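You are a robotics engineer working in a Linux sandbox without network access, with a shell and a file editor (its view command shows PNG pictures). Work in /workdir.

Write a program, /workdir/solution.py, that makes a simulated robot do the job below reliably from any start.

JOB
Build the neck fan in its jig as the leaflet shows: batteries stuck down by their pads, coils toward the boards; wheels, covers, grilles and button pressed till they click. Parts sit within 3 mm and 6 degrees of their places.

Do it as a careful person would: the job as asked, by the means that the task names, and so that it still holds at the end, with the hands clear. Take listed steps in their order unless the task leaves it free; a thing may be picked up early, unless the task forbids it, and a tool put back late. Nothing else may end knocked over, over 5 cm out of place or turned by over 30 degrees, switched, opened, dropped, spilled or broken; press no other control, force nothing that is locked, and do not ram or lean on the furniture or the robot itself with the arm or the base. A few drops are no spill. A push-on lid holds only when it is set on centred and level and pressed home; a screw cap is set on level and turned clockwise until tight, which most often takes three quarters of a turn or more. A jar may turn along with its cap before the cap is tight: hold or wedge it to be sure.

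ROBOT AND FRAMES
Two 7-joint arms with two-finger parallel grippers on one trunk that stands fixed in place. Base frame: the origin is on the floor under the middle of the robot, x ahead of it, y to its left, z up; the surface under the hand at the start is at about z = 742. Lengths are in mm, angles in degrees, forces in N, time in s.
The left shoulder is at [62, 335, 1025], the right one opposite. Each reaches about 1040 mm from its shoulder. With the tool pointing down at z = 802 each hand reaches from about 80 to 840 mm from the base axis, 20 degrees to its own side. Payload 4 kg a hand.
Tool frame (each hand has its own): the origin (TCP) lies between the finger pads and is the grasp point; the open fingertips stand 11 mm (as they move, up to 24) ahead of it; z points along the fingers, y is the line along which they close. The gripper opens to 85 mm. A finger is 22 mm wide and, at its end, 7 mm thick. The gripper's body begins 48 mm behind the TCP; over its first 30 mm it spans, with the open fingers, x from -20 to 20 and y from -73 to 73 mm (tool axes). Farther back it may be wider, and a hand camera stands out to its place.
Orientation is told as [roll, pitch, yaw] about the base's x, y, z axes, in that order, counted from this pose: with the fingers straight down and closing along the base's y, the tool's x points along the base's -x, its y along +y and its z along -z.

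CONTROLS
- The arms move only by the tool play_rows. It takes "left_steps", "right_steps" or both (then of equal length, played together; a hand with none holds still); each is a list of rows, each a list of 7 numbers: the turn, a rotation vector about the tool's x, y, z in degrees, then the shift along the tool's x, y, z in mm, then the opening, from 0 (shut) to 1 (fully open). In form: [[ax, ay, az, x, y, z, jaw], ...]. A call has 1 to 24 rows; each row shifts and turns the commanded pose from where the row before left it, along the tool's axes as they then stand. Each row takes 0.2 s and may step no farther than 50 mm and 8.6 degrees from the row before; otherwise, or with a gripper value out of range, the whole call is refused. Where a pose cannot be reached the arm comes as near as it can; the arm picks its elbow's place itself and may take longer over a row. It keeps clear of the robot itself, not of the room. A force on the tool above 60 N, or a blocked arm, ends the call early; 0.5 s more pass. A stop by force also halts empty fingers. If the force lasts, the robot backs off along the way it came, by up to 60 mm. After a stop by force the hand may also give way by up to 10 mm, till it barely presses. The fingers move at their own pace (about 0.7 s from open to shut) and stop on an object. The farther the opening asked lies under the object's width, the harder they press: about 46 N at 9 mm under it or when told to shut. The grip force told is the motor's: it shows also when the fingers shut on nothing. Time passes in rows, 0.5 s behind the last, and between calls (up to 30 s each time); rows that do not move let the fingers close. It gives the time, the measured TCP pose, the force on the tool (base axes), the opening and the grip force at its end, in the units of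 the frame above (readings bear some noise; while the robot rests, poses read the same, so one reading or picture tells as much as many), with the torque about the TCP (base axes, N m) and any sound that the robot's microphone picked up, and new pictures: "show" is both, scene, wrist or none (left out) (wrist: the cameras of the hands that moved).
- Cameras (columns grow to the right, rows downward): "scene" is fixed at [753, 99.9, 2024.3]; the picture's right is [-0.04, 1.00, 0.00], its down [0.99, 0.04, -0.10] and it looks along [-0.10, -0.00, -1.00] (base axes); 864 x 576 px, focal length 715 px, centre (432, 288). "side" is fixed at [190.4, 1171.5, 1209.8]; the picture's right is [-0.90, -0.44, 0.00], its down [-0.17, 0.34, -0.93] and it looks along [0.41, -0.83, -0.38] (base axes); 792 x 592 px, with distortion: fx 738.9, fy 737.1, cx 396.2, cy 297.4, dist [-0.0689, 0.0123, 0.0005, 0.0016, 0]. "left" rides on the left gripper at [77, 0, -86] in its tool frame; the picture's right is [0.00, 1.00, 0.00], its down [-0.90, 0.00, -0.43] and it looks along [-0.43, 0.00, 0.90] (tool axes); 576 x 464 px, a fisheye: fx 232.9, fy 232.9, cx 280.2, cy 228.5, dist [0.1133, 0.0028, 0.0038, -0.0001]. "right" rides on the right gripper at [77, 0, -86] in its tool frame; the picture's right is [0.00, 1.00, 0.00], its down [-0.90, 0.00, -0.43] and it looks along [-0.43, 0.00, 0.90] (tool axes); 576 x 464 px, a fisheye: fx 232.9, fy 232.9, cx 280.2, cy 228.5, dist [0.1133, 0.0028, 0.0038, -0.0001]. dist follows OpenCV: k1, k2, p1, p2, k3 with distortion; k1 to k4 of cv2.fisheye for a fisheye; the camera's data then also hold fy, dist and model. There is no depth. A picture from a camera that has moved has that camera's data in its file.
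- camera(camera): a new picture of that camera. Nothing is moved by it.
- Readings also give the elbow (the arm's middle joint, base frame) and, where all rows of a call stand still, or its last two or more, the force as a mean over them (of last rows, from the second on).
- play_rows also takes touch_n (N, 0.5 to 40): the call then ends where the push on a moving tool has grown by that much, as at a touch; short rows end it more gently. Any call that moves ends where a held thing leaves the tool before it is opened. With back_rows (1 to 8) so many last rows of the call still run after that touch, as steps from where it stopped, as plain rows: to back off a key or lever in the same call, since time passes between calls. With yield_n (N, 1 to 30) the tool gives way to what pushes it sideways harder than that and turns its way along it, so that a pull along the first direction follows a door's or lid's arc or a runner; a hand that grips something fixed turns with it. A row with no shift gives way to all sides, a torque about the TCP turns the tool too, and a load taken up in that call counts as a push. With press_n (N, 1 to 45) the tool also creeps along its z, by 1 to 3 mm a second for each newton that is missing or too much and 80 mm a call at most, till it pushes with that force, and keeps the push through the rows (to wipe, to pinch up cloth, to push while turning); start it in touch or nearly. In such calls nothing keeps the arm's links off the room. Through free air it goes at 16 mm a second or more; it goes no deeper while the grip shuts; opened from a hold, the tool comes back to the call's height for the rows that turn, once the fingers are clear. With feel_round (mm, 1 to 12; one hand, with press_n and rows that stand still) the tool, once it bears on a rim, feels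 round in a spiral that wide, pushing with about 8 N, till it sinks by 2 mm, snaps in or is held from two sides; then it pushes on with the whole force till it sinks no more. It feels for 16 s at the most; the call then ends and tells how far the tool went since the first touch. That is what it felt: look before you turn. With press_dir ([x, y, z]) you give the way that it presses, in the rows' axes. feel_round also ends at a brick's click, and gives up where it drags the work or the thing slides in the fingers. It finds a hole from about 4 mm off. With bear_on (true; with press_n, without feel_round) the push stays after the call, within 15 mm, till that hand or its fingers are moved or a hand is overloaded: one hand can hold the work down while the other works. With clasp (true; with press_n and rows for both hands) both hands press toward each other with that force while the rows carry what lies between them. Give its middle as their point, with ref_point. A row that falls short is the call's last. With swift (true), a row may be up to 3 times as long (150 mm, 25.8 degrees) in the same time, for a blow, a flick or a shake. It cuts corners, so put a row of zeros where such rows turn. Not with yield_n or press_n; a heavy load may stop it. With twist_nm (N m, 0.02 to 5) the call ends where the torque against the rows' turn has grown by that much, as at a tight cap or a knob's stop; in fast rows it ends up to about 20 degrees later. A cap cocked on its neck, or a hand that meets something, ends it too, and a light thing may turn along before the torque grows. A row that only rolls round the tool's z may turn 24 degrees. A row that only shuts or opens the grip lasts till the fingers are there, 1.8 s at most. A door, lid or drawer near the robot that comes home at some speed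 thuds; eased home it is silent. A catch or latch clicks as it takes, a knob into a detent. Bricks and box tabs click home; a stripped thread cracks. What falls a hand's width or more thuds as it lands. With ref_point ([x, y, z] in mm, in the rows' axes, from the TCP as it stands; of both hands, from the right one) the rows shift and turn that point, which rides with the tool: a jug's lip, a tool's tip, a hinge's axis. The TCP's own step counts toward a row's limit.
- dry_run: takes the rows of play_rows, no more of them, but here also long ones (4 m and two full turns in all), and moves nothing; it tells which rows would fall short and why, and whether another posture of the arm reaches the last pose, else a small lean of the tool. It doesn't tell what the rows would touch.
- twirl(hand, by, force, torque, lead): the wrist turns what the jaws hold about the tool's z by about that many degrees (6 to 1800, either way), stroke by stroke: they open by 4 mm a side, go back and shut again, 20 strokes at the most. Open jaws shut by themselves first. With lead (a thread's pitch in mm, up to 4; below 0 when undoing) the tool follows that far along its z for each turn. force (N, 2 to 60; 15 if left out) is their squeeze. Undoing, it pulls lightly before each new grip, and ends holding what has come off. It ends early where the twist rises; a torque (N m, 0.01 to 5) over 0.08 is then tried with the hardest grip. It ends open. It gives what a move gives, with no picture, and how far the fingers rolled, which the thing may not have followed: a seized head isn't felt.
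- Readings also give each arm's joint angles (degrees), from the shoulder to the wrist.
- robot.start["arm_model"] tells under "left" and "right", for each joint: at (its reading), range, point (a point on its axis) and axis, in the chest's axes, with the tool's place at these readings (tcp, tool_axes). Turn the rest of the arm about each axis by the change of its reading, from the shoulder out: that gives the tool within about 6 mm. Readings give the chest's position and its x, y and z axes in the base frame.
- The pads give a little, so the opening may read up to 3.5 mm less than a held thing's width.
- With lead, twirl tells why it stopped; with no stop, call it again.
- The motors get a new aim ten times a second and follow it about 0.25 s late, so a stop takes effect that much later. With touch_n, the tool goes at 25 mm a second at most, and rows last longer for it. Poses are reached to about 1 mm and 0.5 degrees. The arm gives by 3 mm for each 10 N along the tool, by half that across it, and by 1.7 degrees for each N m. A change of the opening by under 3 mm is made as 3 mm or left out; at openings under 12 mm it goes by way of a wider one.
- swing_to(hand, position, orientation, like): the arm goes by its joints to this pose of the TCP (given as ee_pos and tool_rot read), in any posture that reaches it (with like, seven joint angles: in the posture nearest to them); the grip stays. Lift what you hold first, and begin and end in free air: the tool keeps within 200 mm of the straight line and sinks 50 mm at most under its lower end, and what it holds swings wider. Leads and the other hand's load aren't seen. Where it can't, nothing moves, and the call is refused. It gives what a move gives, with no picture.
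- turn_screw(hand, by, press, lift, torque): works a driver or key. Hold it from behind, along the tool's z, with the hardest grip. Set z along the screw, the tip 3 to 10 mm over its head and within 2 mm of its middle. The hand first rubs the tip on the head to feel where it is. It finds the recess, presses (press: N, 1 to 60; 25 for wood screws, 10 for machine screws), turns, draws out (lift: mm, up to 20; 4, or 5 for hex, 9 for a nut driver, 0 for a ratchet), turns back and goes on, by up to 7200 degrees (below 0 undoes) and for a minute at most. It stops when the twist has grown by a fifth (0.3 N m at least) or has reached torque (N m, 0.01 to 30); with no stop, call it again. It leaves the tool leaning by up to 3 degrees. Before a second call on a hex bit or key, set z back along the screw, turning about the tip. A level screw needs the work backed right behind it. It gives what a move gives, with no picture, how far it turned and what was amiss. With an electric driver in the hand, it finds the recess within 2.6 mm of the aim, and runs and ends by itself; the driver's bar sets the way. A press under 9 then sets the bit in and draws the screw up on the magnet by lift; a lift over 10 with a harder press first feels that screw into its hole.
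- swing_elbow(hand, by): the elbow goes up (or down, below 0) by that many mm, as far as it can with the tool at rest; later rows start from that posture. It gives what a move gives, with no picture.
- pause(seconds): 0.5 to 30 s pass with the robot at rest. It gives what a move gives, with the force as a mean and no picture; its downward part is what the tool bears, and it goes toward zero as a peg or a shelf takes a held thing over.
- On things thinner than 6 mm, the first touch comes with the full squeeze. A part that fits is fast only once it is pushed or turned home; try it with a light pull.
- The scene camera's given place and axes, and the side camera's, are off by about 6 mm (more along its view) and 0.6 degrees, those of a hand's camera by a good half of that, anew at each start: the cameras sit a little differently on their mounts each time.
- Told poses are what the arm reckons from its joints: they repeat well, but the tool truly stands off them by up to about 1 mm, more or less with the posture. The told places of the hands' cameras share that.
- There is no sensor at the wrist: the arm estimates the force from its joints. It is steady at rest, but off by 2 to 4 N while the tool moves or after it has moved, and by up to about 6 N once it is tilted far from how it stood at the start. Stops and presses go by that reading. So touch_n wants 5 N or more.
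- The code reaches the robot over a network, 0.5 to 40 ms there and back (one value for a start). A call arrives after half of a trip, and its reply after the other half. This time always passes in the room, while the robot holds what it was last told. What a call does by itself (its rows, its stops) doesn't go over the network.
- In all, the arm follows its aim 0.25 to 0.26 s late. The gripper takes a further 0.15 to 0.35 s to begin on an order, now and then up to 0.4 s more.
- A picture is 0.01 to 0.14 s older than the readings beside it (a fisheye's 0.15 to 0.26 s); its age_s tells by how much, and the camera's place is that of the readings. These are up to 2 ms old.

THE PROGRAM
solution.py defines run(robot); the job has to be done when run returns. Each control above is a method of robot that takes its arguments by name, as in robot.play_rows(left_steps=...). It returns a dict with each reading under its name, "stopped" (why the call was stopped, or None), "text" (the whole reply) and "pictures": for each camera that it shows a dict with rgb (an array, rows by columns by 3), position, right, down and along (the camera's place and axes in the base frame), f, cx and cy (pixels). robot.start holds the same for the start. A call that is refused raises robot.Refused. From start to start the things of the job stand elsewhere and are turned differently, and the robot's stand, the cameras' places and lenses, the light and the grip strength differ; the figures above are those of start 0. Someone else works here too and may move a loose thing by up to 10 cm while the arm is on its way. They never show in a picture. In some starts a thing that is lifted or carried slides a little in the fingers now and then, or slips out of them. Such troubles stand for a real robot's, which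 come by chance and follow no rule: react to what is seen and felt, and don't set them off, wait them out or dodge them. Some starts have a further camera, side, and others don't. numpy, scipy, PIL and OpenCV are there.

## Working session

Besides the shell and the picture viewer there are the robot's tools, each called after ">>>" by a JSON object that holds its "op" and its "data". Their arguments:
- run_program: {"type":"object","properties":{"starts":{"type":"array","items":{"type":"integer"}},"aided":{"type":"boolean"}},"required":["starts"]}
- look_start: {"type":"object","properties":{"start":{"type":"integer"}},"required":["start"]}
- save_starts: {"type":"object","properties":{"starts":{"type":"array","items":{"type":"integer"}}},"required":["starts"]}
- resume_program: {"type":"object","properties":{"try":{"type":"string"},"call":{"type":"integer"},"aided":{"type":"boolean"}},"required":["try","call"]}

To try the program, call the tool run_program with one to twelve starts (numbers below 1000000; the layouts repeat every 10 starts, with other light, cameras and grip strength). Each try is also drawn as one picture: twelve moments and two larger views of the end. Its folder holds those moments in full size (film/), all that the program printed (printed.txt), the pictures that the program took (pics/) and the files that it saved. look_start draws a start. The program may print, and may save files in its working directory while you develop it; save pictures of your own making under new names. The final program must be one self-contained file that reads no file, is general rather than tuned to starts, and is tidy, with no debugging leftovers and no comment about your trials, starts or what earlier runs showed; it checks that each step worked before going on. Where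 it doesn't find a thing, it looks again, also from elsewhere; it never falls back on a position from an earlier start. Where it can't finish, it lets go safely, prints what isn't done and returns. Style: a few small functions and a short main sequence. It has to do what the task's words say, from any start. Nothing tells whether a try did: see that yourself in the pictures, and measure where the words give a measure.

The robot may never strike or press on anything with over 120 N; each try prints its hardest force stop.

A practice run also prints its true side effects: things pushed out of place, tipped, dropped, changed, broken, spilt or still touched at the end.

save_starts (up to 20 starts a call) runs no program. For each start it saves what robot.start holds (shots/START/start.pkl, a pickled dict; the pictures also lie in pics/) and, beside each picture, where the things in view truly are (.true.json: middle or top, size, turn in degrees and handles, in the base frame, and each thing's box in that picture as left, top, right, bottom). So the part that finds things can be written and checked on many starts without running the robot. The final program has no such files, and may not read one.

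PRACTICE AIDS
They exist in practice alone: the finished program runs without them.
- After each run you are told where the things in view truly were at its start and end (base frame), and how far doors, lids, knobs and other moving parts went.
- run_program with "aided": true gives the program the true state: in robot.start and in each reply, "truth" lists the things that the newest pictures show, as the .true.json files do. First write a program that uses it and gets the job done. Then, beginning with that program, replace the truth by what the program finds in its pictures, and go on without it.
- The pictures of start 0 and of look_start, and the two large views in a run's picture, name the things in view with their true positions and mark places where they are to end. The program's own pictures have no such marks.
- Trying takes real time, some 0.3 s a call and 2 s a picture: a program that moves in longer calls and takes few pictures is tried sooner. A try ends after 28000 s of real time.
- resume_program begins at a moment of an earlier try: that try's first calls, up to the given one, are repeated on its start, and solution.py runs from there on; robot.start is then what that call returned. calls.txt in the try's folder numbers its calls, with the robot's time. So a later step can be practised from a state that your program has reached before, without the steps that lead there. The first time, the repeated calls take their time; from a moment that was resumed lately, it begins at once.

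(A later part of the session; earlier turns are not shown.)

```bash
cd /workdir && sed -n 420,900p solution.py
```

```text
        x, y = np.meshgrid(np.arange(-half[0], half[0], step), np.arange(-half[1], half[1], step))
        self.view, self.step, self.points = view, step, np.dstack([x, y, 0 * x]) + np.asarray(centre, float)
        self.pixels = view.project(self.points).astype(np.float32)
        colours, seen = colours_of(self.redraw(view.rgb)), view.sees(self.points)
        bench = cv2.morphologyEx(np.uint8(seen & (colours["mat"] | colours["jig"])), cv2.MORPH_OPEN, np.ones((3, 3)))
        bench = cv2.morphologyEx(bench, cv2.MORPH_CLOSE, np.ones((7, 7)))
        outlines = sorted(cv2.findContours(bench, cv2.RETR_EXTERNAL, cv2.CHAIN_APPROX_SIMPLE)[0], key=cv2.contourArea)
        self.bench = seen & (cv2.fillPoly(0 * bench, [cv2.convexHull(o) for o in outlines[-1:]], 1) > 0)
        self.colours = {name: np.float32(mask & self.bench) for name, mask in colours.items()}

    def redraw(self, image):
        return cv2.remap(image, self.pixels, None, cv2.INTER_LINEAR)

    def share(self, colours, path, width=0):
        """For each point, how much of the polygon laid there, or of a stripe round it, has these colours."""
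        size = 2 * int((np.abs(path).max() + width) / self.step) + 3
        mask = sum(self.colours[name] for name in colours.split())
        return cv2.filter2D(mask, -1, stamp(path / self.step, size, width / self.step), borderType=cv2.BORDER_CONSTANT)

    def falls(self, channel):
        """Where a channel falls steeply, for each of 24 directions."""
        along_y, along_x = np.gradient(-self.redraw(self.view.channels[channel]))
        steep = np.hypot(along_x, along_y)
        drops = [along_x * float(x) + along_y * float(y) for x, y in ring(1)[:-1:2]]
        marks = [np.clip(drop / 6 - 0.4, 0, 1) * (drop > 0.87 * steep) for drop in drops]
        return [0.4 * mark + 0.6 * cv2.dilate(mark, np.ones((3, 3))) for mark in marks]

    def contour_share(self, edges, pose, falls):
        """For each point, how much of the contour is seen if the model is moved there from this pose."""
        points, eye = apply(pose, contour(edges, pose, self.view)[0]), self.view.pose[:3, 3]
        points = eye + (points - eye) * (eye[2] - self.points[0, 0, 2]) / (eye[2] - points[:, 2:])
        cells = np.round((points - pose[:3, 3])[:, :2] / self.step).astype(int)
        ways = np.round((np.degrees(np.arctan2(edges[:, 4], edges[:, 3])) + yaw_of(pose)) / 15).astype(int) % 24
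        return sum(np.roll(falls[c][way], -cell, (1, 0)) for c, way, cell in zip(edges[:, 8], ways, cells)) / len(edges)

    def peaks(self, scores, count):
        """The cells with the highest scores, well apart."""
        for _ in range(count):
            cell = np.unravel_index(scores.argmax(), scores.shape)
            yield cell
            scores = scores * (length(self.points - self.points[cell]) > 25)

    def spots(self, shape):
        """The best places for a shape with its middle at the chart's height: (score, pose)."""
        edges = shape.edges[::len(shape.edges) // 80 + 1]
        falls = {channel: self.falls(int(channel)) for channel in set(edges[:, 8])}
        centre, best, yaws = self.points.mean(axis=(0, 1)), -1, 0
        for yaw in shape.yaws:
            pose = flat(*centre, yaw) @ frame(-shape.middle)
            path = shape.outline @ pose[:2, :2].T
            scores = (self.contour_share(edges, pose, falls) ** 2 * np.minimum(self.share(shape.colours, path) / 0.7, 1)
                      * (1 - 0.7 * self.share(shape.colours, path, width=6)))
            best, yaws = np.maximum(best, scores), np.where(scores > best, yaw, yaws)
        return [(best[cell], raised(flat(*self.points[cell], yaws[cell]), -shape.middle[2]))
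                for cell in self.peaks(best, 5)]

    def patches(self, part):
        """For each point, how well it marks the middle of a patch of this part's colour and size."""
        colour = part.colours.split()[0]
        return (cv2.GaussianBlur(self.colours[colour], (0, 0), part.radius / 2 / self.step)
                * np.maximum(1 - 3 * self.share(colour, ring(part.radius + 10), width=3), 0))


# ---------------------------------------------------------------- the parts, in the leaflet's order

@dataclass(eq=False)
class Part:
    name: str
    colours: str
    outline: np.ndarray
    edges: np.ndarray
    grips: list  # x, y, the side that the camera is on and the width between the fingers
    height: float
    tips: float  # the fingertips' height over its underside
    seat: tuple  # its place on the base
    entry: float  # how far over its seat it first meets something
    stop: float = 0  # how far over its seat it rests till it is pressed
    drop: float = 0  # how far over its seat it is let go, where the fingers have no room to go on
    slack: float = 3.5  # how much wider than the part the fingers open in its seat
    spare_grips: tuple = ()  # only for moving it about the bench
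    marks: tuple = ()  # further contours that tell which way up it lies
    rim_grips: tuple = ()  # for turning it over, if its grips won't do
    symmetry: float = 360  # the least turn that leaves it the same
    pitch: float = 16  # how far the hand may lean as it sets it in
    presses: tuple = ()  # where it is pressed home
    clicks: bool = False
    base: str = "shell"
    side: str = "right"

    def __post_init__(self):
        self.edges = np.vstack(self.edges)
        self.middle = np.r_[(self.outline.min(axis=0) + self.outline.max(axis=0)) / 2, self.edges[:, 2].mean()]
        self.radius = length(self.outline - self.middle[:2]).max()
        self.body = np.array([(x, y, z) for x, y in self.outline for z in (0, self.height)])
        self.yaws = [0] if self.symmetry == ROUND else list(range(0, self.symmetry, 3))
        self.title = f"{self.side} {self.name}".strip()

    def on_left(self, **changes):
        mirror = dict(side="left", outline=self.outline * (1, -1), edges=mirrored(self.edges),
                      seat=np.multiply(self.seat, (1, -1, 1)), presses=[(x, -y) for x, y in self.presses],
                      grips=[(x, -y, -heading, width) for x, y, heading, width in self.grips])
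        return replace(self, **{**mirror, **changes})


def across(width, x=0, y=0, heading=0, every=180):
    return [(x, y, heading + turn, width) for turn in range(0, 360, every)]


def band_grips(*angles):
    return [grip for a in angles for grip in across(15, *ring(BAND_RADIUS, BAND_CENTRE, 0, a)[0], a + 90)]


ROUND = 1
SHELL = Part("shell", "pale", pod_outline(), shell_edges(), across(52, x=57), height=22, tips=7, seat=(-82.4, -75, 0),
             entry=9, base="jig")
MOTOR = Part("motor", "pale", ring(7), motor_edges(), across(14, every=15), height=13.6, tips=3.2, seat=(0, 0, 2),
             entry=3, rim_grips=across(19, every=15), symmetry=ROUND, pitch=8)
WHEEL = Part("wheel", "yellow", ring(20.5), wheel_edges(), across(41.4, every=15), height=13.2, tips=7.2,
             seat=(0, 0, 5.2), entry=12, drop=10.4, marks=wheel_marks(), symmetry=ROUND, pitch=0,
             presses=((0, 0),), clicks=True)
PLATE = Part("window plate", "pale", ring(25.4), plate_edges(), across(13, every=15), height=9.6, tips=3.7,
             seat=(0, 0, 18.7), entry=3.5, marks=plate_marks(), rim_grips=across(50.8, every=15), symmetry=90)
BATTERY = Part("battery", "blue", box(-34, 34, -9, 9), battery_edges(), across(18, x=-22), height=19, tips=6,
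               seat=(66.5, 0, 2), entry=8, drop=2.8, slack=2.5, spare_grips=across(71, 1.5, 0, 90),
               rim_grips=across(71, 1.5, 0, 90), pitch=8, presses=((0, 0),))
BOARD = Part("board", "lime pale", box(-12, 12, -12, 12), board_edges(LIME, 0.8, 9.4), across(8.6, 5.1, 1.5, 90),
             height=9.6, tips=4, seat=(124.1, 3, 9.6), entry=5, spare_grips=across(12, x=4.4),
             marks=[from_below(*board_edges(LIME, 0, 1)[:2], z=0)], rim_grips=across(24, every=90), pitch=8)
BAND = Part("neck band", "pale", np.vstack([band_arc(7, 72), band_arc(-7, -72)]), band_edges(),
            band_grips(0, -12, 12, -24, 24), height=12, tips=2, seat=(68.8, 0, 6.5), entry=12, pitch=32, base="jig",
            side="")
COVER = Part("cover", "pale", pod_outline(), cover_edges(), across(51.5, x=66), height=15, tips=4.5, seat=(0, 0, 18),
             entry=5, stop=1, presses=((70, 0), (30, 0), (145, 9)), clicks=True)
BUTTON = Part("button", "red", ring(6.5), button_edges(), across(13, every=15), height=10, tips=4.5,
              seat=(123.6, 2.7, 14.8), entry=4, stop=1.3, marks=[from_below(*button_edges())], symmetry=ROUND,
              presses=((0, 0),), clicks=True, base="cover")
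BUTTON_OVER = frame((0, 0, BUTTON.height), (180, 0, 0))
GRILLE = Part("grille", "red", ring(21), grille_edges(RED), across(42, every=15), height=9, tips=3.5, seat=(0, 0, 11.8),
              entry=4, stop=1.3, marks=grille_marks(RED), symmetry=ROUND, pitch=8, presses=((0, 0),), clicks=True,
              base="cover")
PARTS = [SHELL, SHELL.on_left(), MOTOR, MOTOR.on_left(), WHEEL, WHEEL.on_left(), PLATE, PLATE.on_left(),
         BATTERY, BATTERY.on_left(), BOARD,
         BOARD.on_left(colours="navy pale", edges=board_edges(BLUE, 1, 6.5), grips=across(5.5, 3.75, -1.5, 90),
                       marks=[from_below(*board_edges(BLUE, 0, 1)[:2], z=0)]),
         BAND, COVER, COVER.on_left(), BUTTON, GRILLE,
         GRILLE.on_left(colours="blue", edges=grille_edges(BLUE), marks=grille_marks(BLUE))]


# ---------------------------------------------------------------- moving a hand

TIP, WIDE = tip_reach(0), 85
UPPER_ARM, FOREARM, WRIST = 420.8, 314.3, 309.5
NEAR, FAR = 275, 722  # the wrist's distances from its shoulder between which the arm moves freely
HANG = 32  # how far under the TCP a load may hang before the hand carries it higher


def line(start, end, step=45):
    """Poses along the straight way from start to end, a row apart."""
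    shift, turn = end[:3, 3] - start[:3, 3], turn_of(inverse(start) @ end)
    count = int(max(length(shift) / step, length(turn) / 7.5)) + 1
    return [frame(shift * u) @ start @ frame(turn=turn * u) for u in np.linspace(0, 1, count + 1)[1:]]


class Hand:
    """One arm with its gripper and camera; aim is the pose that it was last told to take."""

    def __init__(self, robot, name, sounds):
        self.robot, self.name, self.sounds, self.reading = robot, name, sounds, robot.start
        self.side = 1 if name == "left" else -1
        self.shoulder = np.array([60, 330 * self.side, 1025.0])
        self.home = self.pointing((150, 690 * self.side, 890))
        self.aim, self.jaw = self.pose, WIDE
        self.mount, self.jig = np.eye(4), None

    def read(self, what):
        return np.array(self.reading[f"{self.name}_{what}"])

    @property
    def pose(self):
        turn = Rotation.from_euler("xyz", self.read("tool_rot"), degrees=True).as_rotvec(degrees=True)
        return frame(self.read("ee_pos"), turn) @ frame(turn=(0, 180, 0))

    @property
    def parked(self):
        return length((self.pose - self.home)[:3, 3]) < 20

    @property
    def flipped(self):
        return self.read("joint angles")[5] < 0

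    def bearing(self, point):
        return np.degrees(np.arctan2(point[1] - self.shoulder[1], point[0] - self.shoulder[0]))

    def polar(self, pose):
        """A pose as bearing and distance from the shoulder, height, lean (two angles) and twist of the wrist."""
        bearing = self.bearing(pose[:3, 3])
        local = inverse(flat(*self.shoulder[:2], 0, bearing)) @ pose @ DOWN
        twist = yaw_of(local)
        return np.r_[bearing, local[[0, 2], 3], turn_of(local @ flat(yaw=-twist))[:2], twist]

    def from_polar(self, bearing, distance, height, lean_x, lean_y, twist):
        return (flat(*self.shoulder[:2], 0, bearing) @ frame((distance, 0, height), (lean_x, lean_y, 0))
                @ flat(yaw=twist) @ DOWN)

    def reaches(self, pose):
        """Whether the arm takes this pose with its elbow up and its wrist bent downward."""
        x, y, z = apply(pose, (0, 0, -WRIST)) - self.shoulder
        span = length((x, y, z))
        if not NEAR < span < FAR:
            return False
        dip = np.arccos((FOREARM ** 2 + span ** 2 - UPPER_ARM ** 2) / (2 * FOREARM * span)) + np.arccos(z / span)
        wrist = Rotation.from_euler("ZY", (np.arctan2(y, x), dip)).inv() * Rotation.from_matrix(pose[:3, :3])
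        swivel, bend, twist = wrist.as_euler("ZYZ", degrees=True)
        return abs(swivel) < 90 and 25 < bend < 114 and abs(twist) > 20 and abs(self.polar(pose)[5]) < 150

    def strain(self, pose):
        _, distance, _, _, _, twist = self.polar(pose)
        return (twist / 80) ** 2 + ((distance - 520) / 150) ** 2

    def pointing(self, point, twist=0):
        """The most upright pose within reach that has the shut fingertips at point."""
        for lean in sorted(range(-20, 60), key=abs):
            pose = self.from_polar(self.bearing(point), length((point - self.shoulder)[:2]), point[2], 0, -lean, twist)
            if self.reaches(pose @ flat(z=-TIP)):
                return pose @ flat(z=-TIP)
        raise Trouble("out of reach")

    def move(self, *poses, jaw=None, step=45, **options):
        """Goes straight through the poses; tells whether it got to the end without a stop."""
        self.jaw = self.jaw if jaw is None else min(max(jaw, 0), WIDE)
        path = [self.aim]
        for pose in poses or [self.aim]:
            path += line(path[-1], pose, step)
        steps = [inverse(a) @ b for a, b in zip(path, path[1:])]
        rows = [np.r_[turn_of(s), s[:3, 3], self.jaw / WIDE].tolist() for s in steps]
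        for first in range(0, len(rows), 24):
            self.reading = self.robot.play_rows(**{f"{self.name}_steps": rows[first:first + 24]}, **options)
            self.sounds.append(self.reading.get("heard") or "")
            if self.reading["stopped"]:
                self.aim = self.pose
                if "left the tool" in self.reading["stopped"]:
                    raise Trouble("it slipped out of the fingers")
                return False
        miss = inverse(path[-1]) @ self.pose
        drift = 0 if length(self.read("ft_force")) > 8 else np.clip(length(miss[:3, 3]) / 2.5, 0.25, 1)
        self.aim = path[-1] @ frame(drift * miss[:3, 3], drift * turn_of(miss))
        if drift * length(miss[:3, 3]) > 12:
            raise FellShort("the arm fell short")
        return True

    def go(self, *poses, **options):
        if not self.move(*poses, **options):
            raise Trouble(self.reading["stopped"])

    def touches(self, pose, force=6):
        """Creeps toward pose; tells whether something was met on the way."""
        return not self.move(pose, step=3, touch_n=force)

    def settle(self, pose):
        """Comes down to pose again and again till the joints' friction leaves the tool right over it."""
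        self.go(pose)
        for _ in range(6):
            if length((self.pose - pose)[:2, 3]) > 0.5:
                self.go(raised(pose, 3), pose)

    def travel(self, pose, floor, gate, load=((0, 0, 0),), **options):
        """Goes round the shoulder to pose, above floor, and beyond x = gate only straight out and in."""
        def high(pose):
            return raised(pose, max(floor - pose[2, 3], floor - HANG - apply(pose, load)[:, 2].min(), 0))

        def near(pose):
            return flat(x=min(gate - pose[0, 3], 0)) @ pose

        ends = [high(self.aim), high(pose)]
        a, b = (self.polar(near(end)) for end in ends)
        count = int(max(abs(b[0] - a[0]) / 20, abs(b[5] - a[5]) / 60)) + 1
        arc = [high(near(self.from_polar(*between))) for between in np.linspace(a, b, count + 1)]
        close = length((pose - self.aim)[:2, 3]) < 90 and abs(b[5] - a[5]) < 120
        self.go(ends[0], *(ends if close else arc), ends[1], pose, **options)

    def unwind(self):
        """Swings the arm home into its plain posture, with the elbow up."""
        bearing = self.bearing(self.home[:3, 3])
        with suppress(self.robot.Refused):
            self.reading = self.robot.swing_to(hand=self.name, position=self.home[:3, 3].tolist(),
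                                               orientation=[0, 0, float(wrap(bearing + 180))],
                                               like=[-abs(float(bearing)), 20, 0, 110, 0, 50, 0])
        self.aim = self.pose

    def look(self):
        self.reading = self.robot.pause(seconds=0.5)
        picture = self.robot.camera(camera=self.name)["pictures"][self.name]
        return View(picture, self.mount, self.pose, float(self.read("opening")))


# ---------------------------------------------------------------- the bench

JIG, JIG_HALF, JIG_HEIGHT = np.vstack(jig_edges()), np.array([132, 124]), 12
FIXED = 0.01  # a spread that lets nothing move


def gripper(opening):
    """Blocks round the gripper: from x, to x, half the width and the z of the front end, in the tool's axes."""
    tip, half = tip_reach(opening), opening / 2
    return [(-11, 11, half + 8, tip), (-11, 11, half + 13, tip - 7), (-12, 12, half + 17, tip - 14),
            (-20, 20, half + 31, tip - 36), (-20, 20, 70, -48), (-45, 100, 45, -62)]


def clearance(tool, opening, points, sideways=1):
    """How far the gripper stays from these points, with a weight on gaps at its sides; below zero it would hit one."""
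    x, y, z = apply(inverse(tool), points).T
    return min(np.maximum(sideways * np.max([back - x, x - front, abs(y) - wide], axis=0), z - end).min(initial=99)
               for back, front, wide, end in gripper(opening))


def lowest(tool, opening):
    return apply(tool, [(x, y, end) for *xs, wide, end in gripper(opening) for x in xs for y in (-wide, wide)])[:, 2].min()


class Bench:
    """The hands and what is known of the table, the jig, the leaflet and the parts built in."""

    def __init__(self, robot):
        self.robot, self.sounds = robot, []
        self.hands = [Hand(robot, name, self.sounds) for name in ("left", "right")]
        self.height, self.gate, self.scene_mount = 742, 600, np.eye(4)
        self.jig, self.leaflet = None, np.zeros((0, 3))
        self.built = {}  # each part's pose in the jig's axes
        self.failed = np.zeros((0, 4, 4))  # the tool's poses at grasps that failed

    @property
    def floor(self):
        """The least height at which a hand carries a part over everything on the bench."""
        return self.height + JIG_HEIGHT + 46 + max([22] + [pose[2, 3] + p.height for p, pose in self.built.items()])

    @property
    def clicked(self):
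        return any("snap" in sound or "click" in sound for sound in self.sounds)

    def park(self, *hands):
        for hand in hands:
            if not hand.parked:
                with suppress(FellShort):
                    hand.travel(hand.home, self.floor, self.gate)
                if not hand.parked or hand.flipped or abs(hand.read("joint angles")[2]) > 15:
                    hand.unwind()

    def send(self, hand, pose, **options):
        """Takes one hand to a pose with the other out of the way; by way of home if its arm has wound itself up."""
        self.park(*[other for other in self.hands if other is not hand])
        try:
            hand.travel(pose, self.floor, self.gate, **options)
        except FellShort:
            self.park(hand)
            hand.travel(pose, self.floor, self.gate, **options)

    def allows(self, hand, pose, opening=WIDE):
        """Whether the hand reaches this pose clear of the trunk and the leaflet, also a little above it."""
        return (hand.reaches(pose) and hand.reaches(raised(pose, max(self.floor - pose[2, 3], 0)))
                and apply(pose, (0, 0, -WRIST))[0] > 180 and clearance(pose, opening, self.leaflet) > 6
                and clearance(raised(pose, 32), min(opening + 32, WIDE), self.leaflet) > 6)

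    def nearest_hand(self, point):
        return min(self.hands, key=lambda hand: max(length(point - hand.shoulder), 720) + 20 * hand.parked
                   + length(point - hand.shoulder) / 100)

    def on_jig(self, points, margin=0):
        return np.all(np.abs(apply(inverse(self.jig), points)[..., :2]) < JIG_HALF + margin, axis=-1)

    def has_built(self, part, point):
        """Whether a part of this kind is built in at this point."""
        return any(np.all(abs(apply(inverse(self.jig @ pose), point) - other.middle)[:2] < (max(part.radius, 13), 13))
                   for other, pose in self.built.items() if other.name == part.name)

    def scene(self):
        self.park(*self.hands)
        return View(self.robot.camera(camera="scene")["pictures"]["scene"], self.scene_mount)

    def chart(self, view, centre=(650, 100), half=(450, 800), height=8, step=2):
        view = view.without(self.leaflet) if len(self.leaflet) else view
        return Chart(view, (*centre[:2], self.height + height), half, step)


def calibrate(bench, hand, jig):
    """Finds the jig as this arm reckons it, by touch and sight, and how the hand's camera sits."""
    spot = (-88, 75 * hand.side, 0)
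    bench.send(hand, hand.pointing(apply(raised(jig, 150), spot)))
    views = [hand.look()]
    jig, share = fit(jig_edges()[0], views, jig, (30, 30, 15, FIXED, FIXED, 8), (40, 25, 12, 6, 3))
    for x, y, twist in ((-90, 80, -120), (-120, -40, -50), (10, 90, 0), (-120, -20, 50), (-80, 80, 120)):
        bench.send(hand, hand.pointing(apply(jig, (x, y * hand.side, 55)), twist))
        views.append(hand.look())
    jig = fit_mount(JIG, views, jig)[0]
    chart = Chart(views[0], jig[:3, 3], (150, 150), 1)
    bare = chart.share("jig", ring(20))
    spots = apply(jig, [spot, (-35, 85 * hand.side, 0), (-90, 0, 0)])
    spot = max(spots, key=lambda p: round(bare.flat[length(chart.points - p).argmin()], 1))
    bench.send(hand, raised(hand.pointing(spot), 25), jaw=0)
    if share < 0.6 or not hand.touches(raised(hand.pointing(spot), -20)):
        raise Trouble("the jig is not where it seemed")
    jig[2, 3] = apply(hand.pose, [(-11, 0, TIP), (11, 0, TIP)])[:, 2].min() + 0.3
    hand.jig, hand.mount, share = fit_mount(JIG, views, jig)
    hand.go(raised(hand.pose, 50))
    hand.go(jaw=WIDE)
    if share < 0.6:
        raise Trouble(f"the {hand.name} camera does not make out the jig")


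def survey(bench):
    """Finds the jig, the table's height and the leaflet, and sets the cameras right."""
    for hand in bench.hands:
        hand.unwind()
    scene = bench.scene()
    chart = bench.chart(scene, height=JIG_HEIGHT, step=4)
    plate = SimpleNamespace(colours="jig", outline=box(-132, 132, -124, 124), edges=jig_edges()[0],
                            middle=np.zeros(3), yaws=range(-30, 31, 2))
    jig = chart.spots(plate)[0][1]
    for hand in bench.hands:
        calibrate(bench, hand, jig)
        jig = bench.jig = hand.jig.copy()
        bench.height = jig[2, 3] - JIG_HEIGHT
    seen = fit(jig_edges()[0], [scene], jig, (30, 30, FIXED, FIXED, FIXED, 1), (14, 8, 4, 2))[0]
    scene.pose = jig @ inverse(seen) @ scene.pose
    bench.scene_mount = inverse(scene.told) @ scene.pose
    fits = [fit(leaflet_edges(), [scene], jig @ flat(172, y, -JIG_HEIGHT), (30, 60, FIXED, FIXED, FIXED, 8),
                (25, 15, 8, 4, 2)) for y in (-150, -75, 0, 75, 150)]
    leaflet = max(fits, key=lambda found: found[1])[0]
    front = [(x, y, x * LEAFLET_SLOPE) for x in np.linspace(0, LEAFLET_DEPTH, 24) for y in np.linspace(-1, 1, 29)]
    back = [(x, y, z) for x in range(0, 241, 15) for y in (-1, 1) for z in range(0, 251, 15) if z < x * LEAFLET_SLOPE]
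    bench.leaflet = apply(leaflet, np.array(front + back) * (1, LEAFLET_HALF, 1))
    bench.gate = bench.leaflet[:, 0].min() - 110


# ---------------------------------------------------------------- looking for a part

TUMBLED = 33  # the tilt from which a part has to be turned upright


@dataclass
class Sighting:
    pose: np.ndarray
    hand: Hand
    views: list


def close_views(bench, hand, point):
    """Pictures of a point from three sides, each taken when it is asked for."""
    for twist in (0, 55, -55):
        for back in (60, 90, 120, 150, 180):
            pose = hand.pointing(apply(flat(*point[:2], bench.height + 80, hand.bearing(point)), (-back, 0, 0)), twist)
            if bench.allows(hand, pose):
                bench.send(hand, pose, jaw=WIDE)
                yield hand.look()
                break


def slant_views(bench, hand, point, yaw):
    """Pictures of a point from four sides, from lower down."""
    for twist in sorted(np.clip(wrap(yaw - hand.bearing(point) + np.arange(0, 360, 90)), -140, 140)):
        pose = flat(*point[:2], bench.floor, hand.bearing(point) + twist) @ flat(80) @ DOWN
        if bench.allows(hand, pose):
            bench.send(hand, pose, jaw=WIDE)
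            yield hand.look()


def spots_of(bench, part, view, heights=(0,), **area):
    """Where a picture may show this part at one of these heights over the table, the likeliest place first."""
    spots = [spot for z in heights for spot in bench.chart(view, height=z + part.middle[2], **area).spots(part)]
    return [pose for score, pose in sorted(spots, key=lambda spot: -spot[0])
            if score > 0.1 and not bench.has_built(part, apply(pose, part.middle))]


def measure(part, views, pose):
    """The part's pose near the given one, level unless a tilt fits clearly better, and the share found."""
    middle, turn = frame(part.middle), FIXED if part.symmetry == ROUND else 6
    edges = part.edges - np.r_[part.middle, np.zeros(7)]
    level = fit(edges, views, levelled(pose @ middle), (5, 5, 5, FIXED, FIXED, turn), (8, 5, 3, 2))
    roll = 0 if part.name == "battery" else 1
    tilts = [(0, 0)] if level[1] > 0.8 else [(0, 0), (0, 18), (0, -18), (18 * roll, 0), (-18 * roll, 0)]
    tilted = max((fit(edges, views, pose @ middle @ frame(turn=(*tilt, 0)), (5, 5, 5, 8 * roll + FIXED, 8, turn),
                      (8, 5, 3, 2)) for tilt in tilts), key=lambda found: found[1])
```

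```bash
cd /workdir && sed -n 900,1400p solution.py
```

```text
                      (8, 5, 3, 2)) for tilt in tilts), key=lambda found: found[1])
    pose, share = tilted if tilted[1] > level[1] + 0.08 and tilt_of(tilted[0]) < 45 else level
    return pose @ inverse(middle), share


def patches_of(bench, part, views, heights, **area):
    """The points at which all these pictures show a patch of the part's colour, the best first."""
    found = []
    for height in heights:
        charts = [bench.chart(view, height=height, **area) for view in views]
        scores = np.mean([chart.patches(part) for chart in charts], axis=0)
        found += [(scores[cell], charts[0].points[cell]) for cell in charts[0].peaks(scores, 3)]
    return [point for score, point in sorted(found, key=lambda patch: -patch[0])
            if score > 0.1 and not bench.has_built(part, point)]


def measure_any_way_up(part, views, upright, middles):
    """As measure, for a part that may have tumbled, with its middle near one of these points."""
    middle = np.r_[part.middle[:2], part.height / 2]
    edges = np.vstack([part.edges, *part.marks]) - np.r_[middle, np.zeros(7)]

    def evidence(found):
        pose = found[0]
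        return sum(np.sum(m.weights / (1 + (m.misses(pose) / 0.5) ** 2) - 0.25 - tilt_of(pose) / 9000)
                   for m in (match(edges, pose, view, 2) for view in views))

    turns = Rotation.random(120 if part.symmetry == ROUND else 400, random_state=0).as_rotvec(degrees=True)
    rough = [fit(edges[::3], views, frame(point, turn), (5, 5, 5, 20, 20, 20), (8, 4)) for point in middles for turn in turns]
    poses = [upright @ frame(middle)] + [pose for pose, _ in sorted(rough, key=evidence)[-10:]]
    fits = [fit(edges, views, pose, (5, 5, 5, 15, 15, 15), (6, 4, 3, 2)) for pose in poses]
    pose, share = max(fits, key=evidence)
    return pose @ frame(-middle), share


def colours_at(view, points):
    return cv2.remap(view.rgb, view.project(points).astype(np.float32), None, cv2.INTER_LINEAR).astype(float)


def coil_forward(pose, views):
    """The battery's pose with its x toward the end that shows the red coil."""
    def redness(end):
        points = apply(end, [list(itertools.product((34.5, 35.5, 36.5), (-2, 0, 2), (8, 10, 12, 14)))])
        return np.mean([np.maximum(colours_at(view, points) @ (1, -2, 1), 0) for view in views])

    return max(pose, pose @ flat(yaw=180), key=redness)


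def rolled(pose, roll=0):
    """The battery's pose if it lay in the same place, rolled this far from upright."""
    return pose @ frame((0, 0, 10), (roll - np.degrees(np.arctan2(pose[2, 1], pose[2, 2])), 0, 0)) @ flat(z=-10)


def pad_down(pose, views):
    """The battery's pose, rolled so that its pale pad and its lettering lie where the pictures show them."""
    pad, side = np.c_[np.linspace(-7.5, 7.5, 11), np.full(11, -9.5)], ring(9, start=107, end=70)[[0, 32, 48]]

    def evidence(pose, view):
        def along(lines, xs):
            return colours_at(view, apply(pose, [[(x, y, z + 10) for x in xs] for y, z in lines]))

        eye = unit(apply(inverse(pose), view.pose[:3, 3])[1:] - (0, 10))
        shown = (pad @ eye > 0) | (abs(pad @ (eye[1], -eye[0])) > 9.7)
        on, off = (colours_of(along(pad, xs))["pale"].mean(axis=1) for xs in (range(-14, 15, 7), (-28, -24, 24, 28)))
        grain = abs(np.diff(np.log(along(side, np.arange(-18, 18, 0.7))[..., 2] + 1))).mean(axis=1)
        return shown @ ((on - 0.3) * (1 - off)) + 150 * (grain[0] - grain[1:].max()) * ((side @ eye).min() > 4.5)

    roll = max(range(-180, 180, 10),
               key=lambda roll: np.mean([evidence(rolled(pose, roll), view) for view in views]) - abs(roll) / 100)
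    return rolled(pose, roll if abs(roll) > 15 else 0)


def mistaken(part, views, pose, share):
    """Whether what was found is rather another part that looks much like this one."""
    if part.name == "motor":  # a board's socket, or a plate's knob
        return share < 0.7 or fit(plate_edges()[0], views, pose, (1, 1, 2, 1, 1, FIXED))[1] > 0.6
    return any(measure(twin, views, pose)[1] > share + 0.05 for twin in PARTS
               if twin.name == part.name in ("shell", "cover") and twin is not part)


def inspect(bench, hand, part, guess, handled=False):
    """Looks closely for the part round a guess; None if it is not there."""
    point, half = apply(guess, part.middle), 60 + part.radius
    views, area = list(close_views(bench, hand, point)), dict(centre=point, half=(half, half))
    if len(views) < 2:
        return None
    pose, share = measure(part, views, guess)
    if share < 0.85:
        heights = (0, 12, 24, 36, 46) if bench.on_jig(point, 40) else (0,)
        spots = spots_of(bench, part, views[0], heights, step=half / 100, **area)
        pose, share = max([(pose, share)] + [measure(part, views, spot) for spot in spots[:2 + len(heights)]],
                          key=lambda found: found[1])
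    moved = length(apply(pose, part.body) - apply(guess, part.body)).max() > 6
    if handled and (part.marks or part.name == "battery") and (moved or share < 0.7):
        middles = [apply(pose, part.middle)] + patches_of(bench, part, views, range(4, 64, 4), **area)[:1]
        views += slant_views(bench, hand, middles[0 if share > 0.5 else -1], yaw_of(pose))
        pose, share = measure_any_way_up(part, views, pose, middles)
        if part is BUTTON and pose[:3, 2] @ guess[:3, 2] < 0:
            pose = pose @ BUTTON_OVER
        pose, share = measure(part, views[:3], pose) if tilt_of(pose) < 8 else (pose, share + 0.15 * bool(part.marks))
    if share < 0.62 or bench.has_built(part, apply(pose, part.middle)) or mistaken(part, views, pose, share):
        return None
    return Sighting(pad_down(coil_forward(pose, views), views) if part.name == "battery" else pose, hand, views)


def guesses(bench, part):
    """Places worth a close look: from the scene camera first, then from a sweep with the hands' cameras."""
    spots = spots_of(bench, part, bench.scene())
    pair = part.side == "right" and part.name in ("motor", "wheel", "window plate", "battery")
    yield from sorted(spots[:1 + pair], key=lambda pose: pose[1, 3]) + spots[1 + pair:2]
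    yield from [frame(point - part.middle) for point in patches_of(bench, part, [bench.scene()], [15])[:2]]
    yield from spots_of(bench, part, bench.scene())[:3]
    for x, y in ((760, 620), (760, 330), (430, 620), (430, 250), (600, 50), (430, -100), (760, -120), (760, -420),
                 (430, -420)):
        point = np.array([min(x, bench.gate + 60), y, bench.height + 170])
        hand = bench.nearest_hand(point)
        bench.send(hand, hand.pointing(point - (60, 0, 0)), jaw=WIDE)
        yield from spots_of(bench, part, hand.look(), centre=(x + 50, y), half=(280, 280), step=1.5)[:1]


def find(bench, part, hints):
    for guess in itertools.chain(hints, guesses(bench, part)):
        sighting = inspect(bench, bench.nearest_hand(apply(guess, part.middle)), part, guess, bool(hints))
        if sighting:
            return sighting
    raise Lost(f"the {part.title} is nowhere to be seen the right way up")


def obstacles(bench, part, sighting):
    """Points on top of the jig, of the parts built in and of whatever the pictures show on the mat round a part."""
    taken, bare = False, False
    for view in sighting.views:
        chart = Chart(view.without(apply(sighting.pose, part.body)),
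                      (*apply(sighting.pose, part.middle)[:2], bench.height + 3), (170, 170), 2)
        taken, bare = taken | chart.bench, bare | (chart.colours["mat"] > 0)
    taken = cv2.morphologyEx(np.uint8(taken & ~bare), cv2.MORPH_OPEN, np.ones((2, 2))) > 0
    return np.vstack([chart.points[taken & ~bench.on_jig(chart.points, 12)] + (0, 0, 17),
                      chart.points[bench.on_jig(chart.points, 1)] + (0, 0, JIG_HEIGHT - 3),
                      apply(bench.jig, JIG[:, :3] * (1, 1, 2)),
                      *[apply(bench.jig @ pose, other.edges[:, :3]) for other, pose in bench.built.items()]])


# ---------------------------------------------------------------- choosing a grasp

PITCHES = [0, 8, -8, 16, -16, 24, 32, 40, 48]  # the hand's leans about the line of closing, away from its camera
LEAST_PITCH = -40  # beyond this its camera meets the table


@dataclass
class Grasp:
    part: Part
    hand: Hand
    grip: np.ndarray  # the tool's pose in the part's axes
    width: float
    pitch: float  # the hand's lean at which to set the part down
    turn: float  # the part's turn in its seat; None if it first has to be set down elsewhere
    cost: float
    play: float = 8  # how much wider than the part the fingers come down

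    @property
    def opening(self):
        return self.width + self.play

    @property
    def holds(self):
        return max(self.width - 5.5, 1) < self.hand.read("opening") < self.width + 2.5


def base_of(bench, part):
    """The built-in part that this one is set on; None for the jig."""
    return next((other for other in bench.built if (other.name, other.side) == (part.base, part.side)), None)


def seat_of(bench, hand, part, turn=0):
    return hand.jig @ bench.built.get(base_of(bench, part), np.eye(4)) @ flat(*part.seat, turn)


def grip_at(x, y, heading, width, pitch, tips):
    """The tool's pose in a part's axes; the more it leans, the nearer the pads' low corner is to x, y."""
    corner = np.copysign(11, pitch)
    return (flat(x, y, tips, heading) @ DOWN @ frame((-corner * np.exp(-abs(pitch) / 25), 0, 0), (0, pitch, 0))
            @ flat(corner, 0, -tip_reach(width)))


def seating_grasps(bench, part):
    """The grasps with which a hand can set the part in; it leans more than the part likes only if it must."""
    found = []
    for pitch, hand, (x, y, heading, width) in itertools.product(PITCHES, bench.hands, part.grips):
        if found and abs(pitch) > max(part.pitch, abs(found[0].pitch)) + 1:
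            break
        grip, turn = grip_at(x, y, heading, width, pitch, part.tips), -part.symmetry * round(heading / part.symmetry)
        tool = seat_of(bench, hand, part, turn) @ grip
        if bench.allows(hand, tool, width + 8):
            found.append(Grasp(part, hand, grip, width, pitch, turn, abs(y) + hand.strain(tool)))
    return found


def moving_grasps(bench, part):
    """The grasps that will do to move the part about; one that is askew turns it as the fingers close."""
    grips, skews = [*part.grips, *part.spare_grips], (0,) if len(part.grips) > 20 else (0, 20, -20)
    return [Grasp(part, hand, grip_at(x, y, heading + skew, width, pitch, min(part.tips, 3)), width, pitch, None,
                  40 + abs(y) + width / 3 + 2 * abs(skew), 8 + 0.6 * abs(skew))
            for pitch, hand, skew, (x, y, heading, width) in itertools.product(PITCHES, bench.hands, skews, grips)]


def righting_grasps(bench, part, pose):
    """The grasps from above on a part that has tumbled into this pose."""
    ground, pitches = max(apply(pose, part.body)[:, 2].min() - 2, bench.height), range(LEAST_PITCH, 49, 8)
    for pitch, hand, (x, y, heading, width) in itertools.product(pitches, bench.hands, part.rim_grips or part.grips):
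        axis = pose @ flat(x, y, part.height / 2, heading)
        axis = axis @ frame(turn=(0, np.degrees(np.arctan2(axis[2, 0], axis[2, 2])), 0))
        grip = inverse(pose) @ axis @ grip_at(0, 0, 0, width, pitch, max(ground + 1.5 - axis[2, 3], -9))
        yield Grasp(part, hand, grip, width, np.degrees(np.arctan2(grip[2, 0], -grip[2, 2])), None, 0)


def pinching_grasps(bench, part, pose):
    """The grasps on whatever stands highest of a part, to get it out of a tight place."""
    hull = apply(pose, np.vstack([part.body[::2], part.edges[:, :3] + np.outer(part.edges[:, 6], (0, 0, 1))]))
    tips = hull[:, 2].max() - 8
    top = hull[hull[:, 2] > tips]
    for pitch, hand, x, heading in itertools.product((0, 16), bench.hands, (0, -4, 4), range(0, 360, 15)):
        axes = flat(*top.mean(axis=0)[:2], 0, heading)
        y = apply(inverse(axes), top)[:, 1]
        grip = inverse(pose) @ axes @ grip_at(x, (y.min() + y.max()) / 2, 0, np.ptp(y), pitch, tips)
        yield Grasp(part, hand, grip, np.ptp(y), pitch, None, 60 + tilt_of(pose) / 2 + np.ptp(y) + abs(x))


def choose_grasp(bench, part, sighting, to_seat):
    """The easiest grasp within reach that has room for the fingers and has not failed here before."""
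    pose, around = sighting.pose, obstacles(bench, part, sighting)

    def cost(grasp):
        tool = pose @ grasp.grip
        failures = sum(length(off[:3, 3]) < 8 and length(turn_of(off)) < 35 for off in inverse(tool) @ bench.failed)
        room = min(clearance(tool, grasp.opening, around, 3), lowest(tool, grasp.opening) - bench.height + 2)
        return (grasp.cost + max(abs(grasp.pitch), LEAST_PITCH - 2 * grasp.pitch) + grasp.hand.strain(tool)
                + 100 * abs(tool[2, 1]) + (15 if grasp.turn is None else 25) * max(2 - room, 0) + 25 * failures)

    tilt = tilt_of(pose)
    options = seating_grasps(bench, part) if tilt < 8 and to_seat else []
    options += moving_grasps(bench, part) if tilt < 60 else []
    options += righting_grasps(bench, part, pose) if tilt > TUMBLED else []
    options += pinching_grasps(bench, part, pose) if part.radius < 30 else []
    options = [grasp for grasp in options if bench.allows(grasp.hand, pose @ grasp.grip, grasp.opening)]
    options += [replace(grasp, play=grasp.play - 4.5, cost=grasp.cost + 10) for grasp in options]
    if not options:
        raise Lost(f"the {part.title} lies out of reach")
    return min(options, key=cost)


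def free_place(bench, grasp):
    """The part's pose, as upright as this grasp gets it, on a bare place from which it can be taken to its seat."""
    part, hand, chart = grasp.part, grasp.hand, bench.chart(bench.scene(), height=0)
    room = chart.step * cv2.distanceTransform(np.uint8(chart.colours["mat"]), cv2.DIST_L2, 3)
    taken = chart.points[cv2.erode(np.uint8(chart.bench & (room == 0)), np.ones((2, 2))) > 0][::5]
    taken[:, 2] += 24 + 24 * bench.on_jig(taken)
    most = 48 if part.name == "battery" else 72  # at 72 the part is let go over the table, and a battery rolls away
    held = DOWN @ frame(turn=(0, np.clip(grasp.pitch, LEAST_PITCH, most), 0)) @ inverse(grasp.grip)
    held = flat(*-apply(held, part.middle)[:2], -apply(held, part.body)[:, 2].min()) @ held
    points, onward = chart.points[::8, ::8][room[::8, ::8] > 40], seating_grasps(bench, part)
    points = points[np.argsort(length(points[:, :2] - (500, bench.jig[1, 3] / 2)))]
    for margin, point, twist in itertools.product((45, 25), points, sorted(range(-120, 121, 30), key=abs)):
        pose = flat(*point, hand.bearing(point) + twist) @ held
        cells = (apply(pose, part.body) - chart.points[0, 0])[:, 1::-1].T / chart.step
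        if (map_coordinates(room, cells, order=0).min() > margin and bench.allows(hand, pose @ grasp.grip)
                and clearance(pose @ grasp.grip, grasp.width + 8, taken) > 5
                and all(any(bench.allows(g.hand, levelled(pose) @ flat(yaw=end) @ g.grip) for g in onward)
                        for end in ((0, 180) if part.name == "battery" else (0,)))):
            return pose
    raise Trouble(f"there is no room to set the {part.title} down")


# ---------------------------------------------------------------- handling a part

CARRY = 22  # mm a row
SHIFTS = [(0, 0), *map(tuple, ring(0.8)[:-1:8]), *map(tuple, ring(1.6)[4::8])]


def last_look(hand, part, pose):
    view = hand.look()
    spread = (3, 3, 0.2, FIXED, FIXED, FIXED if part.symmetry == ROUND else 1)
    pose, share = fit(part.edges, [view], pose, spread, (4, 3, 2))
    if share < 0.4:
        raise Trouble("it is no longer where it was")
    return pose


def pick(bench, grasp, sighting):
    part, hand = grasp.part, grasp.hand
    if hand.flipped:
        bench.park(hand)
    if hand is not sighting.hand and grasp.turn is not None:
        sighting = inspect(bench, hand, part, sighting.pose) or sighting
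    bench.send(hand, raised(sighting.pose @ grasp.grip, 32), jaw=grasp.width + 40)
    tool = (last_look(hand, part, sighting.pose) if tilt_of(sighting.pose) < 8 else sighting.pose) @ grasp.grip
    hand.go(raised(tool, part.height + 6), jaw=grasp.opening)
    hand.settle(raised(tool, part.height + 3))
    if not hand.touches(tool) or hand.pose[2, 3] < tool[2, 3] + (part.height - 4.5 if grasp.turn is None else 1.5):
        hand.go(jaw=grasp.width - 2)
        hand.go(jaw=grasp.width - 9)
    if not grasp.holds:
        bench.failed = np.r_[bench.failed, [tool]]
        hand.go(jaw=grasp.opening)
        raise Trouble("the fingers did not get hold of it")
    grasp.grip = grasp.grip @ frame((inverse(tool) @ hand.pose)[:3, 3] * (1, 0, 1))
    hand.go(raised(hand.aim, 30), step=10)


def bring(bench, grasp, tool):
    bench.send(grasp.hand, tool, load=apply(inverse(grasp.grip), grasp.part.body), step=CARRY)


def release(grasp, play):
    grasp.hand.go(jaw=grasp.width + play)
    grasp.hand.go(raised(grasp.hand.aim, 30), step=10)


def set_down(bench, grasp, place):
    """Sets the part down at this place; returns the place."""
    tool = place @ grasp.grip
    tool = raised(tool, max(-6, bench.height - lowest(tool, grasp.width)))
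    bring(bench, grasp, raised(tool, 26))
    grasp.hand.touches(tool)
    release(grasp, 8)
    return place


def check_grip(grasp, view):
    """Corrects the grip from a picture of the part in the fingers; it may be squeezed but must not have slid."""
    part, pads = grasp.part, flat(z=tip_reach(grasp.width) - 3)
    squeeze = min(view.opening / grasp.width, 1) if grasp.width > 30 else 1
    turns = (0.1, 3, 3) if part.radius > 30 else (0.1, 0.3, FIXED if part.symmetry == ROUND else 1)

    def held(x, scale=1):
        return pads @ frame(x[:3], x[3:6]) @ np.diag([1, scale, 1, 1]) @ inverse(grasp.grip @ pads)

    def fitted(slide, reaches):
        return adjust(part.edges, [view], lambda x, view: view.tool @ held(x, squeeze + x[6]), np.zeros(7),
                      (slide, 0.5, 0.1, *turns, 0.02), reaches)

    near, far = fitted(0.7, (4, 3, 2)), fitted(3, (10, 6, 4, 2))
    x, share = far if far[1] > near[1] + 0.1 else near
    if not grasp.holds:
        raise Trouble("it slipped out of the fingers")
    if share > (0.5 if grasp.width > 14.5 else 0.7):  # a narrow part lies in the fingers' shadow
        if abs(x[0]) > 1.6:
            raise Trouble("it slid in the fingers")
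        grasp.grip = inverse(held(x))


def see_base(bench, hand, part, views):
    """Brings the pose of what the part is set on up to date from these pictures."""
    base = base_of(bench, part)
    if base:
        pose, share = fit(base.edges, views, hand.jig @ bench.built[base], (1, 1, 0.1, FIXED, FIXED, 0.5), (4, 3, 2))
        if share > 0.7:
            bench.built[base] = inverse(hand.jig) @ pose


def aim(bench, grasp):
    """Brings the part over its seat, looking at both; returns the tool's pose with the part seated."""
    part, hand, views = grasp.part, grasp.hand, []
    for aside in (60, 0) if part.name == "cover" else (0,):  # from straight above, a cover hides its shell
        shift = flat(0, aside * hand.side, part.entry + 6 + aside / 3)
        bring(bench, grasp, shift @ seat_of(bench, hand, part, grasp.turn) @ grasp.grip)
        views.append(hand.look())
    check_grip(grasp, views[-1])
    see_base(bench, hand, part, [view.without(apply(view.tool @ inverse(grasp.grip), part.body)) for view in views])
    return seat_of(bench, hand, part, grasp.turn) @ grasp.grip


def lower(hand, part, seated):
    """Lowers the part into its seat, trying a little to each side while it bears on something."""
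    def proud(shift):
        hand.go(raised(hand.aim, max(seated[2, 3] + part.entry + 1 - hand.aim[2, 3], 0)),
                flat(*shift, part.entry + 1) @ seated)
        met = hand.touches(flat(*shift, part.stop - 7) @ seated, force=7)
        return hand.pose[2, 3] - seated[2, 3] - part.stop

    if hand.touches(raised(seated, part.entry + 2), force=10):
        raise Trouble("something is in its way")
    if part.drop:
        return hand.settle(raised(seated, part.drop))
    hand.settle(raised(seated, part.entry + 1))
    heights = {}
    for shift in SHIFTS:
        heights[shift] = proud(shift)
        if heights[shift] < 0.9:
            return None
    if min(heights.values()) > 2.5 or not any(proud(shift) < min(heights.values()) + 0.5
                                              for shift in sorted(heights, key=heights.get)[:3] * 2):
        raise Trouble("it does not go into its seat")


def set_in(bench, grasp):
    lower(grasp.hand, grasp.part, aim(bench, grasp))
    release(grasp, grasp.part.slack)
    return seat_of(bench, grasp.hand, grasp.part)


def carry(bench, part, sighting, to_seat=True):
    """Takes the part to its seat, or first to a handier place; returns where it was let go."""
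    if part.name == "battery" and bench.on_jig(sighting.pose[:3, 3]):  # a shell has no room to take it by its ends
        sighting, to_seat = replace(sighting, pose=rolled(sighting.pose)), False
    grasp = choose_grasp(bench, part, sighting, to_seat)
    hand, place = grasp.hand, free_place(bench, grasp) if grasp.turn is None else None
    pick(bench, grasp, sighting)
    for place in (place, sighting.pose):
        try:
            return set_in(bench, grasp) if place is None else set_down(bench, grasp, place)
        except Trouble as trouble:
            print(f"{part.title}: {trouble}")
        hand.move()
        if not grasp.holds:
            return hand.pose @ inverse(grasp.grip)
    hand.touches(raised(hand.aim, bench.height - hand.aim[2, 3]))
    release(grasp, 8)
    return hand.pose @ inverse(grasp.grip)


def in_seat(bench, part, sighting, pressed):
    """Whether the pictures show the part in its seat; till it is pressed it may stand a little proud."""
    hand, pose = sighting.hand, sighting.pose
    if length((pose - seat_of(bench, hand, part))[:3, 3]) > 15:
        return False
    see_base(bench, hand, part, [view.without(apply(pose, part.body)) for view in sighting.views])
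    off = inverse(seat_of(bench, hand, part)) @ pose
    off = off @ flat(yaw=-part.symmetry * round(yaw_of(off) / part.symmetry))
    rise = (apply(off, part.body) - part.body)[:, 2].max()
    aside, proud = (2.8, 3) if not part.presses else (4, 3) if pressed else (2.4, 6)
    return length((apply(off, part.middle) - part.middle)[:2]) < aside and abs(yaw_of(off)) < 5.5 and rise < proud


def press(bench, hand, part, pose):
    """Presses the part home with shut fingers; tells whether it clicked, if it is one that clicks."""
    for x, y in part.presses:
        point = apply(pose, (x, y, part.height))
        top = hand.pointing(point, wrap(yaw_of(hand.jig) - hand.bearing(point)))
        bench.send(hand, raised(top, 14), jaw=0)
        idle = hand.read("ft_force")
        hand.touches(raised(top, -6))
        for _ in range(16):
            missing = idle + (0, 0, 52 if part.clicks else 32) - hand.read("ft_force")
            if bench.clicked or missing[2] < 3:
                break
            hand.move(frame(np.clip(-missing / (6, 6, 2), -4, 4)) @ hand.aim, step=2)
        hand.robot.pause(seconds=2)
        hand.go(raised(top, 20), step=10)
        if bench.clicked:
            return True
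    return not part.clicks


def build_in(bench, part):
    """Finds the part, sets it in and presses it, till pictures show it home."""
    hints, pressed = [], not part.presses
    bench.sounds.clear()
    for _ in range(16):
        try:
            sighting = find(bench, part, hints)
            hints = [sighting.pose]
            if not in_seat(bench, part, sighting, pressed):
                pressed = not part.presses
                hints = [carry(bench, part, sighting)]
            elif not pressed:
                pressed = press(bench, sighting.hand, part, sighting.pose)
                if part is BUTTON and not pressed:  # it looks the same upside down, but then does not click
                    hints = [sighting.pose @ BUTTON_OVER]
            else:
                bench.built[part] = inverse(sighting.hand.jig) @ sighting.pose
                return
        except Trouble as trouble:
            print(f"{part.title}: {trouble}")
    raise Lost(f"the {part.title} could not be built in")


def clear_batteries(bench):
    """Moves any battery that lies on the jig or against another thing to the bare mat."""
    for guess in spots_of(bench, BATTERY, bench.scene())[:2]:
        sighting = inspect(bench, bench.nearest_hand(guess[:3, 3]), BATTERY, guess)
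        if sighting:
            near = np.abs(apply(inverse(sighting.pose), obstacles(bench, BATTERY, sighting)))
            if np.sum((near[:, 0] < 46) & (near[:, 1] < 21)) > 10:
                carry(bench, BATTERY, sighting, to_seat=False)


def run(robot):
    bench = Bench(robot)
    try:
        survey(bench)
        clear_batteries(bench)
        for part in PARTS:
            build_in(bench, part)
    except (Trouble, Lost, robot.Refused) as trouble:
        print(f"Stopped: {trouble}.")
    with suppress(Trouble, robot.Refused):
        bench.park(*bench.hands)
    missing = [part.title for part in PARTS if part not in bench.built]
    print("Not done: " + ", ".join(missing) if missing else "The neck fan is built.")
```

```bash
cd /workdir && cat ed.py lint.py; awk 'length>120{print FILENAME": "FNR": "length}' solution.py; sed -n '/^def release/,/^def set_down/p;/^def carry/,/^def in_seat/p;/^def build_in/,$p' src/k_work.py; grep -n "base" runs/038_start7[0-4]/out.txt | grep -i cover | head -30
```

```text
def sub(f,*pairs):
    f='/workdir/src/'+f if '/' not in f else f
    s=open(f).read()
    for a,b in pairs:
        assert s.count(a)==1,(s.count(a),a)
        s=s.replace(a,b)
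    open(f,'w').write(s)
def block(f,start,end,new):
    f='/workdir/src/'+f; s=open(f).read(); a=s.index(start); b=s.index(end,a+1) if end else len(s)
    open(f,'w').write(s[:a]+new+s[b:])
import dis,builtins,types
src=open('/workdir/solution.py').read(); c=compile(src,'s','exec'); g={}; exec(c,g)
def walk(c):
    for i in dis.get_instructions(c):
        if i.opname=='LOAD_GLOBAL' and i.argval not in g and not hasattr(builtins,i.argval): print('UNDEFINED',i.argval,c.co_name)
    for k in c.co_consts:
        if isinstance(k,types.CodeType): walk(k)
walk(c)
solution.py: 736: 123
solution.py: 927: 126
def release(grasp, play):
    grasp.hand.go(jaw=grasp.width + play)
    grasp.hand.go(raised(grasp.hand.aim, 30), step=10)


def set_down(bench, grasp, place):
def carry(bench, part, sighting, to_seat=True):
    """Takes the part to its seat, or first to a handier place; returns where it was let go."""
    if part.name == "battery" and bench.on_jig(sighting.pose[:3, 3]):  # a shell has no room to take it by its ends
        sighting, to_seat = replace(sighting, pose=rolled(sighting.pose)), False
    grasp = choose_grasp(bench, part, sighting, to_seat)
    hand, place = grasp.hand, free_place(bench, grasp) if grasp.turn is None else None
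    pick(bench, grasp, sighting)
    for place in (place, sighting.pose):
        try:
            return set_in(bench, grasp) if place is None else set_down(bench, grasp, place)
        except Trouble as trouble:
            print(f"{part.title}: {trouble}")
            log('  TROUBLE', trouble)  #dbg
        hand.move()
        if not grasp.holds:
            return hand.pose @ inverse(grasp.grip)
    hand.touches(raised(hand.aim, bench.height - hand.aim[2, 3]))
    release(grasp, 8)
    return hand.pose @ inverse(grasp.grip)


def in_seat(bench, part, sighting, pressed):
def build_in(bench, part):
    """Finds the part, sets it in and presses it, till pictures show it home."""
    hints, pressed = [], not part.presses
    bench.sounds.clear()
    for _ in range(16):
        if QUICK and _ > 9: break  #dbg
        try:
            sighting = find(bench, part, hints)
            hints = [sighting.pose]
            if not in_seat(bench, part, sighting, pressed):
                pressed = not part.presses
                hints = [carry(bench, part, sighting)]
            elif not pressed:
                pressed = press(bench, sighting.hand, part, sighting.pose)
                if part is BUTTON and not pressed:  # it looks the same upside down, but then does not click
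                    hints = [sighting.pose @ BUTTON_OVER]
            else:
                bench.built[part] = inverse(sighting.hand.jig) @ sighting.pose
                return
        except Trouble as trouble:
            print(f"{part.title}: {trouble}")
            log('  TROUBLE', trouble)  #dbg
    raise Lost(f"the {part.title} could not be built in")


def clear_batteries(bench):
    """Moves any battery that lies on the jig or against another thing to the bare mat."""
    for guess in spots_of(bench, BATTERY, bench.scene())[:2]:
        sighting = inspect(bench, bench.nearest_hand(guess[:3, 3]), BATTERY, guess)
        if sighting:
            near = np.abs(apply(inverse(sighting.pose), obstacles(bench, BATTERY, sighting)))
            if np.sum((near[:, 0] < 46) & (near[:, 1] < 21)) > 10:
                carry(bench, BATTERY, sighting, to_seat=False)


def run(robot):
    bench = Bench(robot)
    try:
        survey(bench)
        clear_batteries(bench)
        for part in PARTS:
            part in bench.built or log('PART', part.title); checkpoint(bench)  #dbg
            build_in(bench, part)
    except (Trouble, Lost, robot.Refused) as trouble:
        print(f"Stopped: {trouble}.")
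    with suppress(Trouble, robot.Refused):
        bench.park(*bench.hands)
    missing = [part.title for part in PARTS if part not in bench.built]
    print("Not done: " + ", ".join(missing) if missing else "The neck fan is built.")
```

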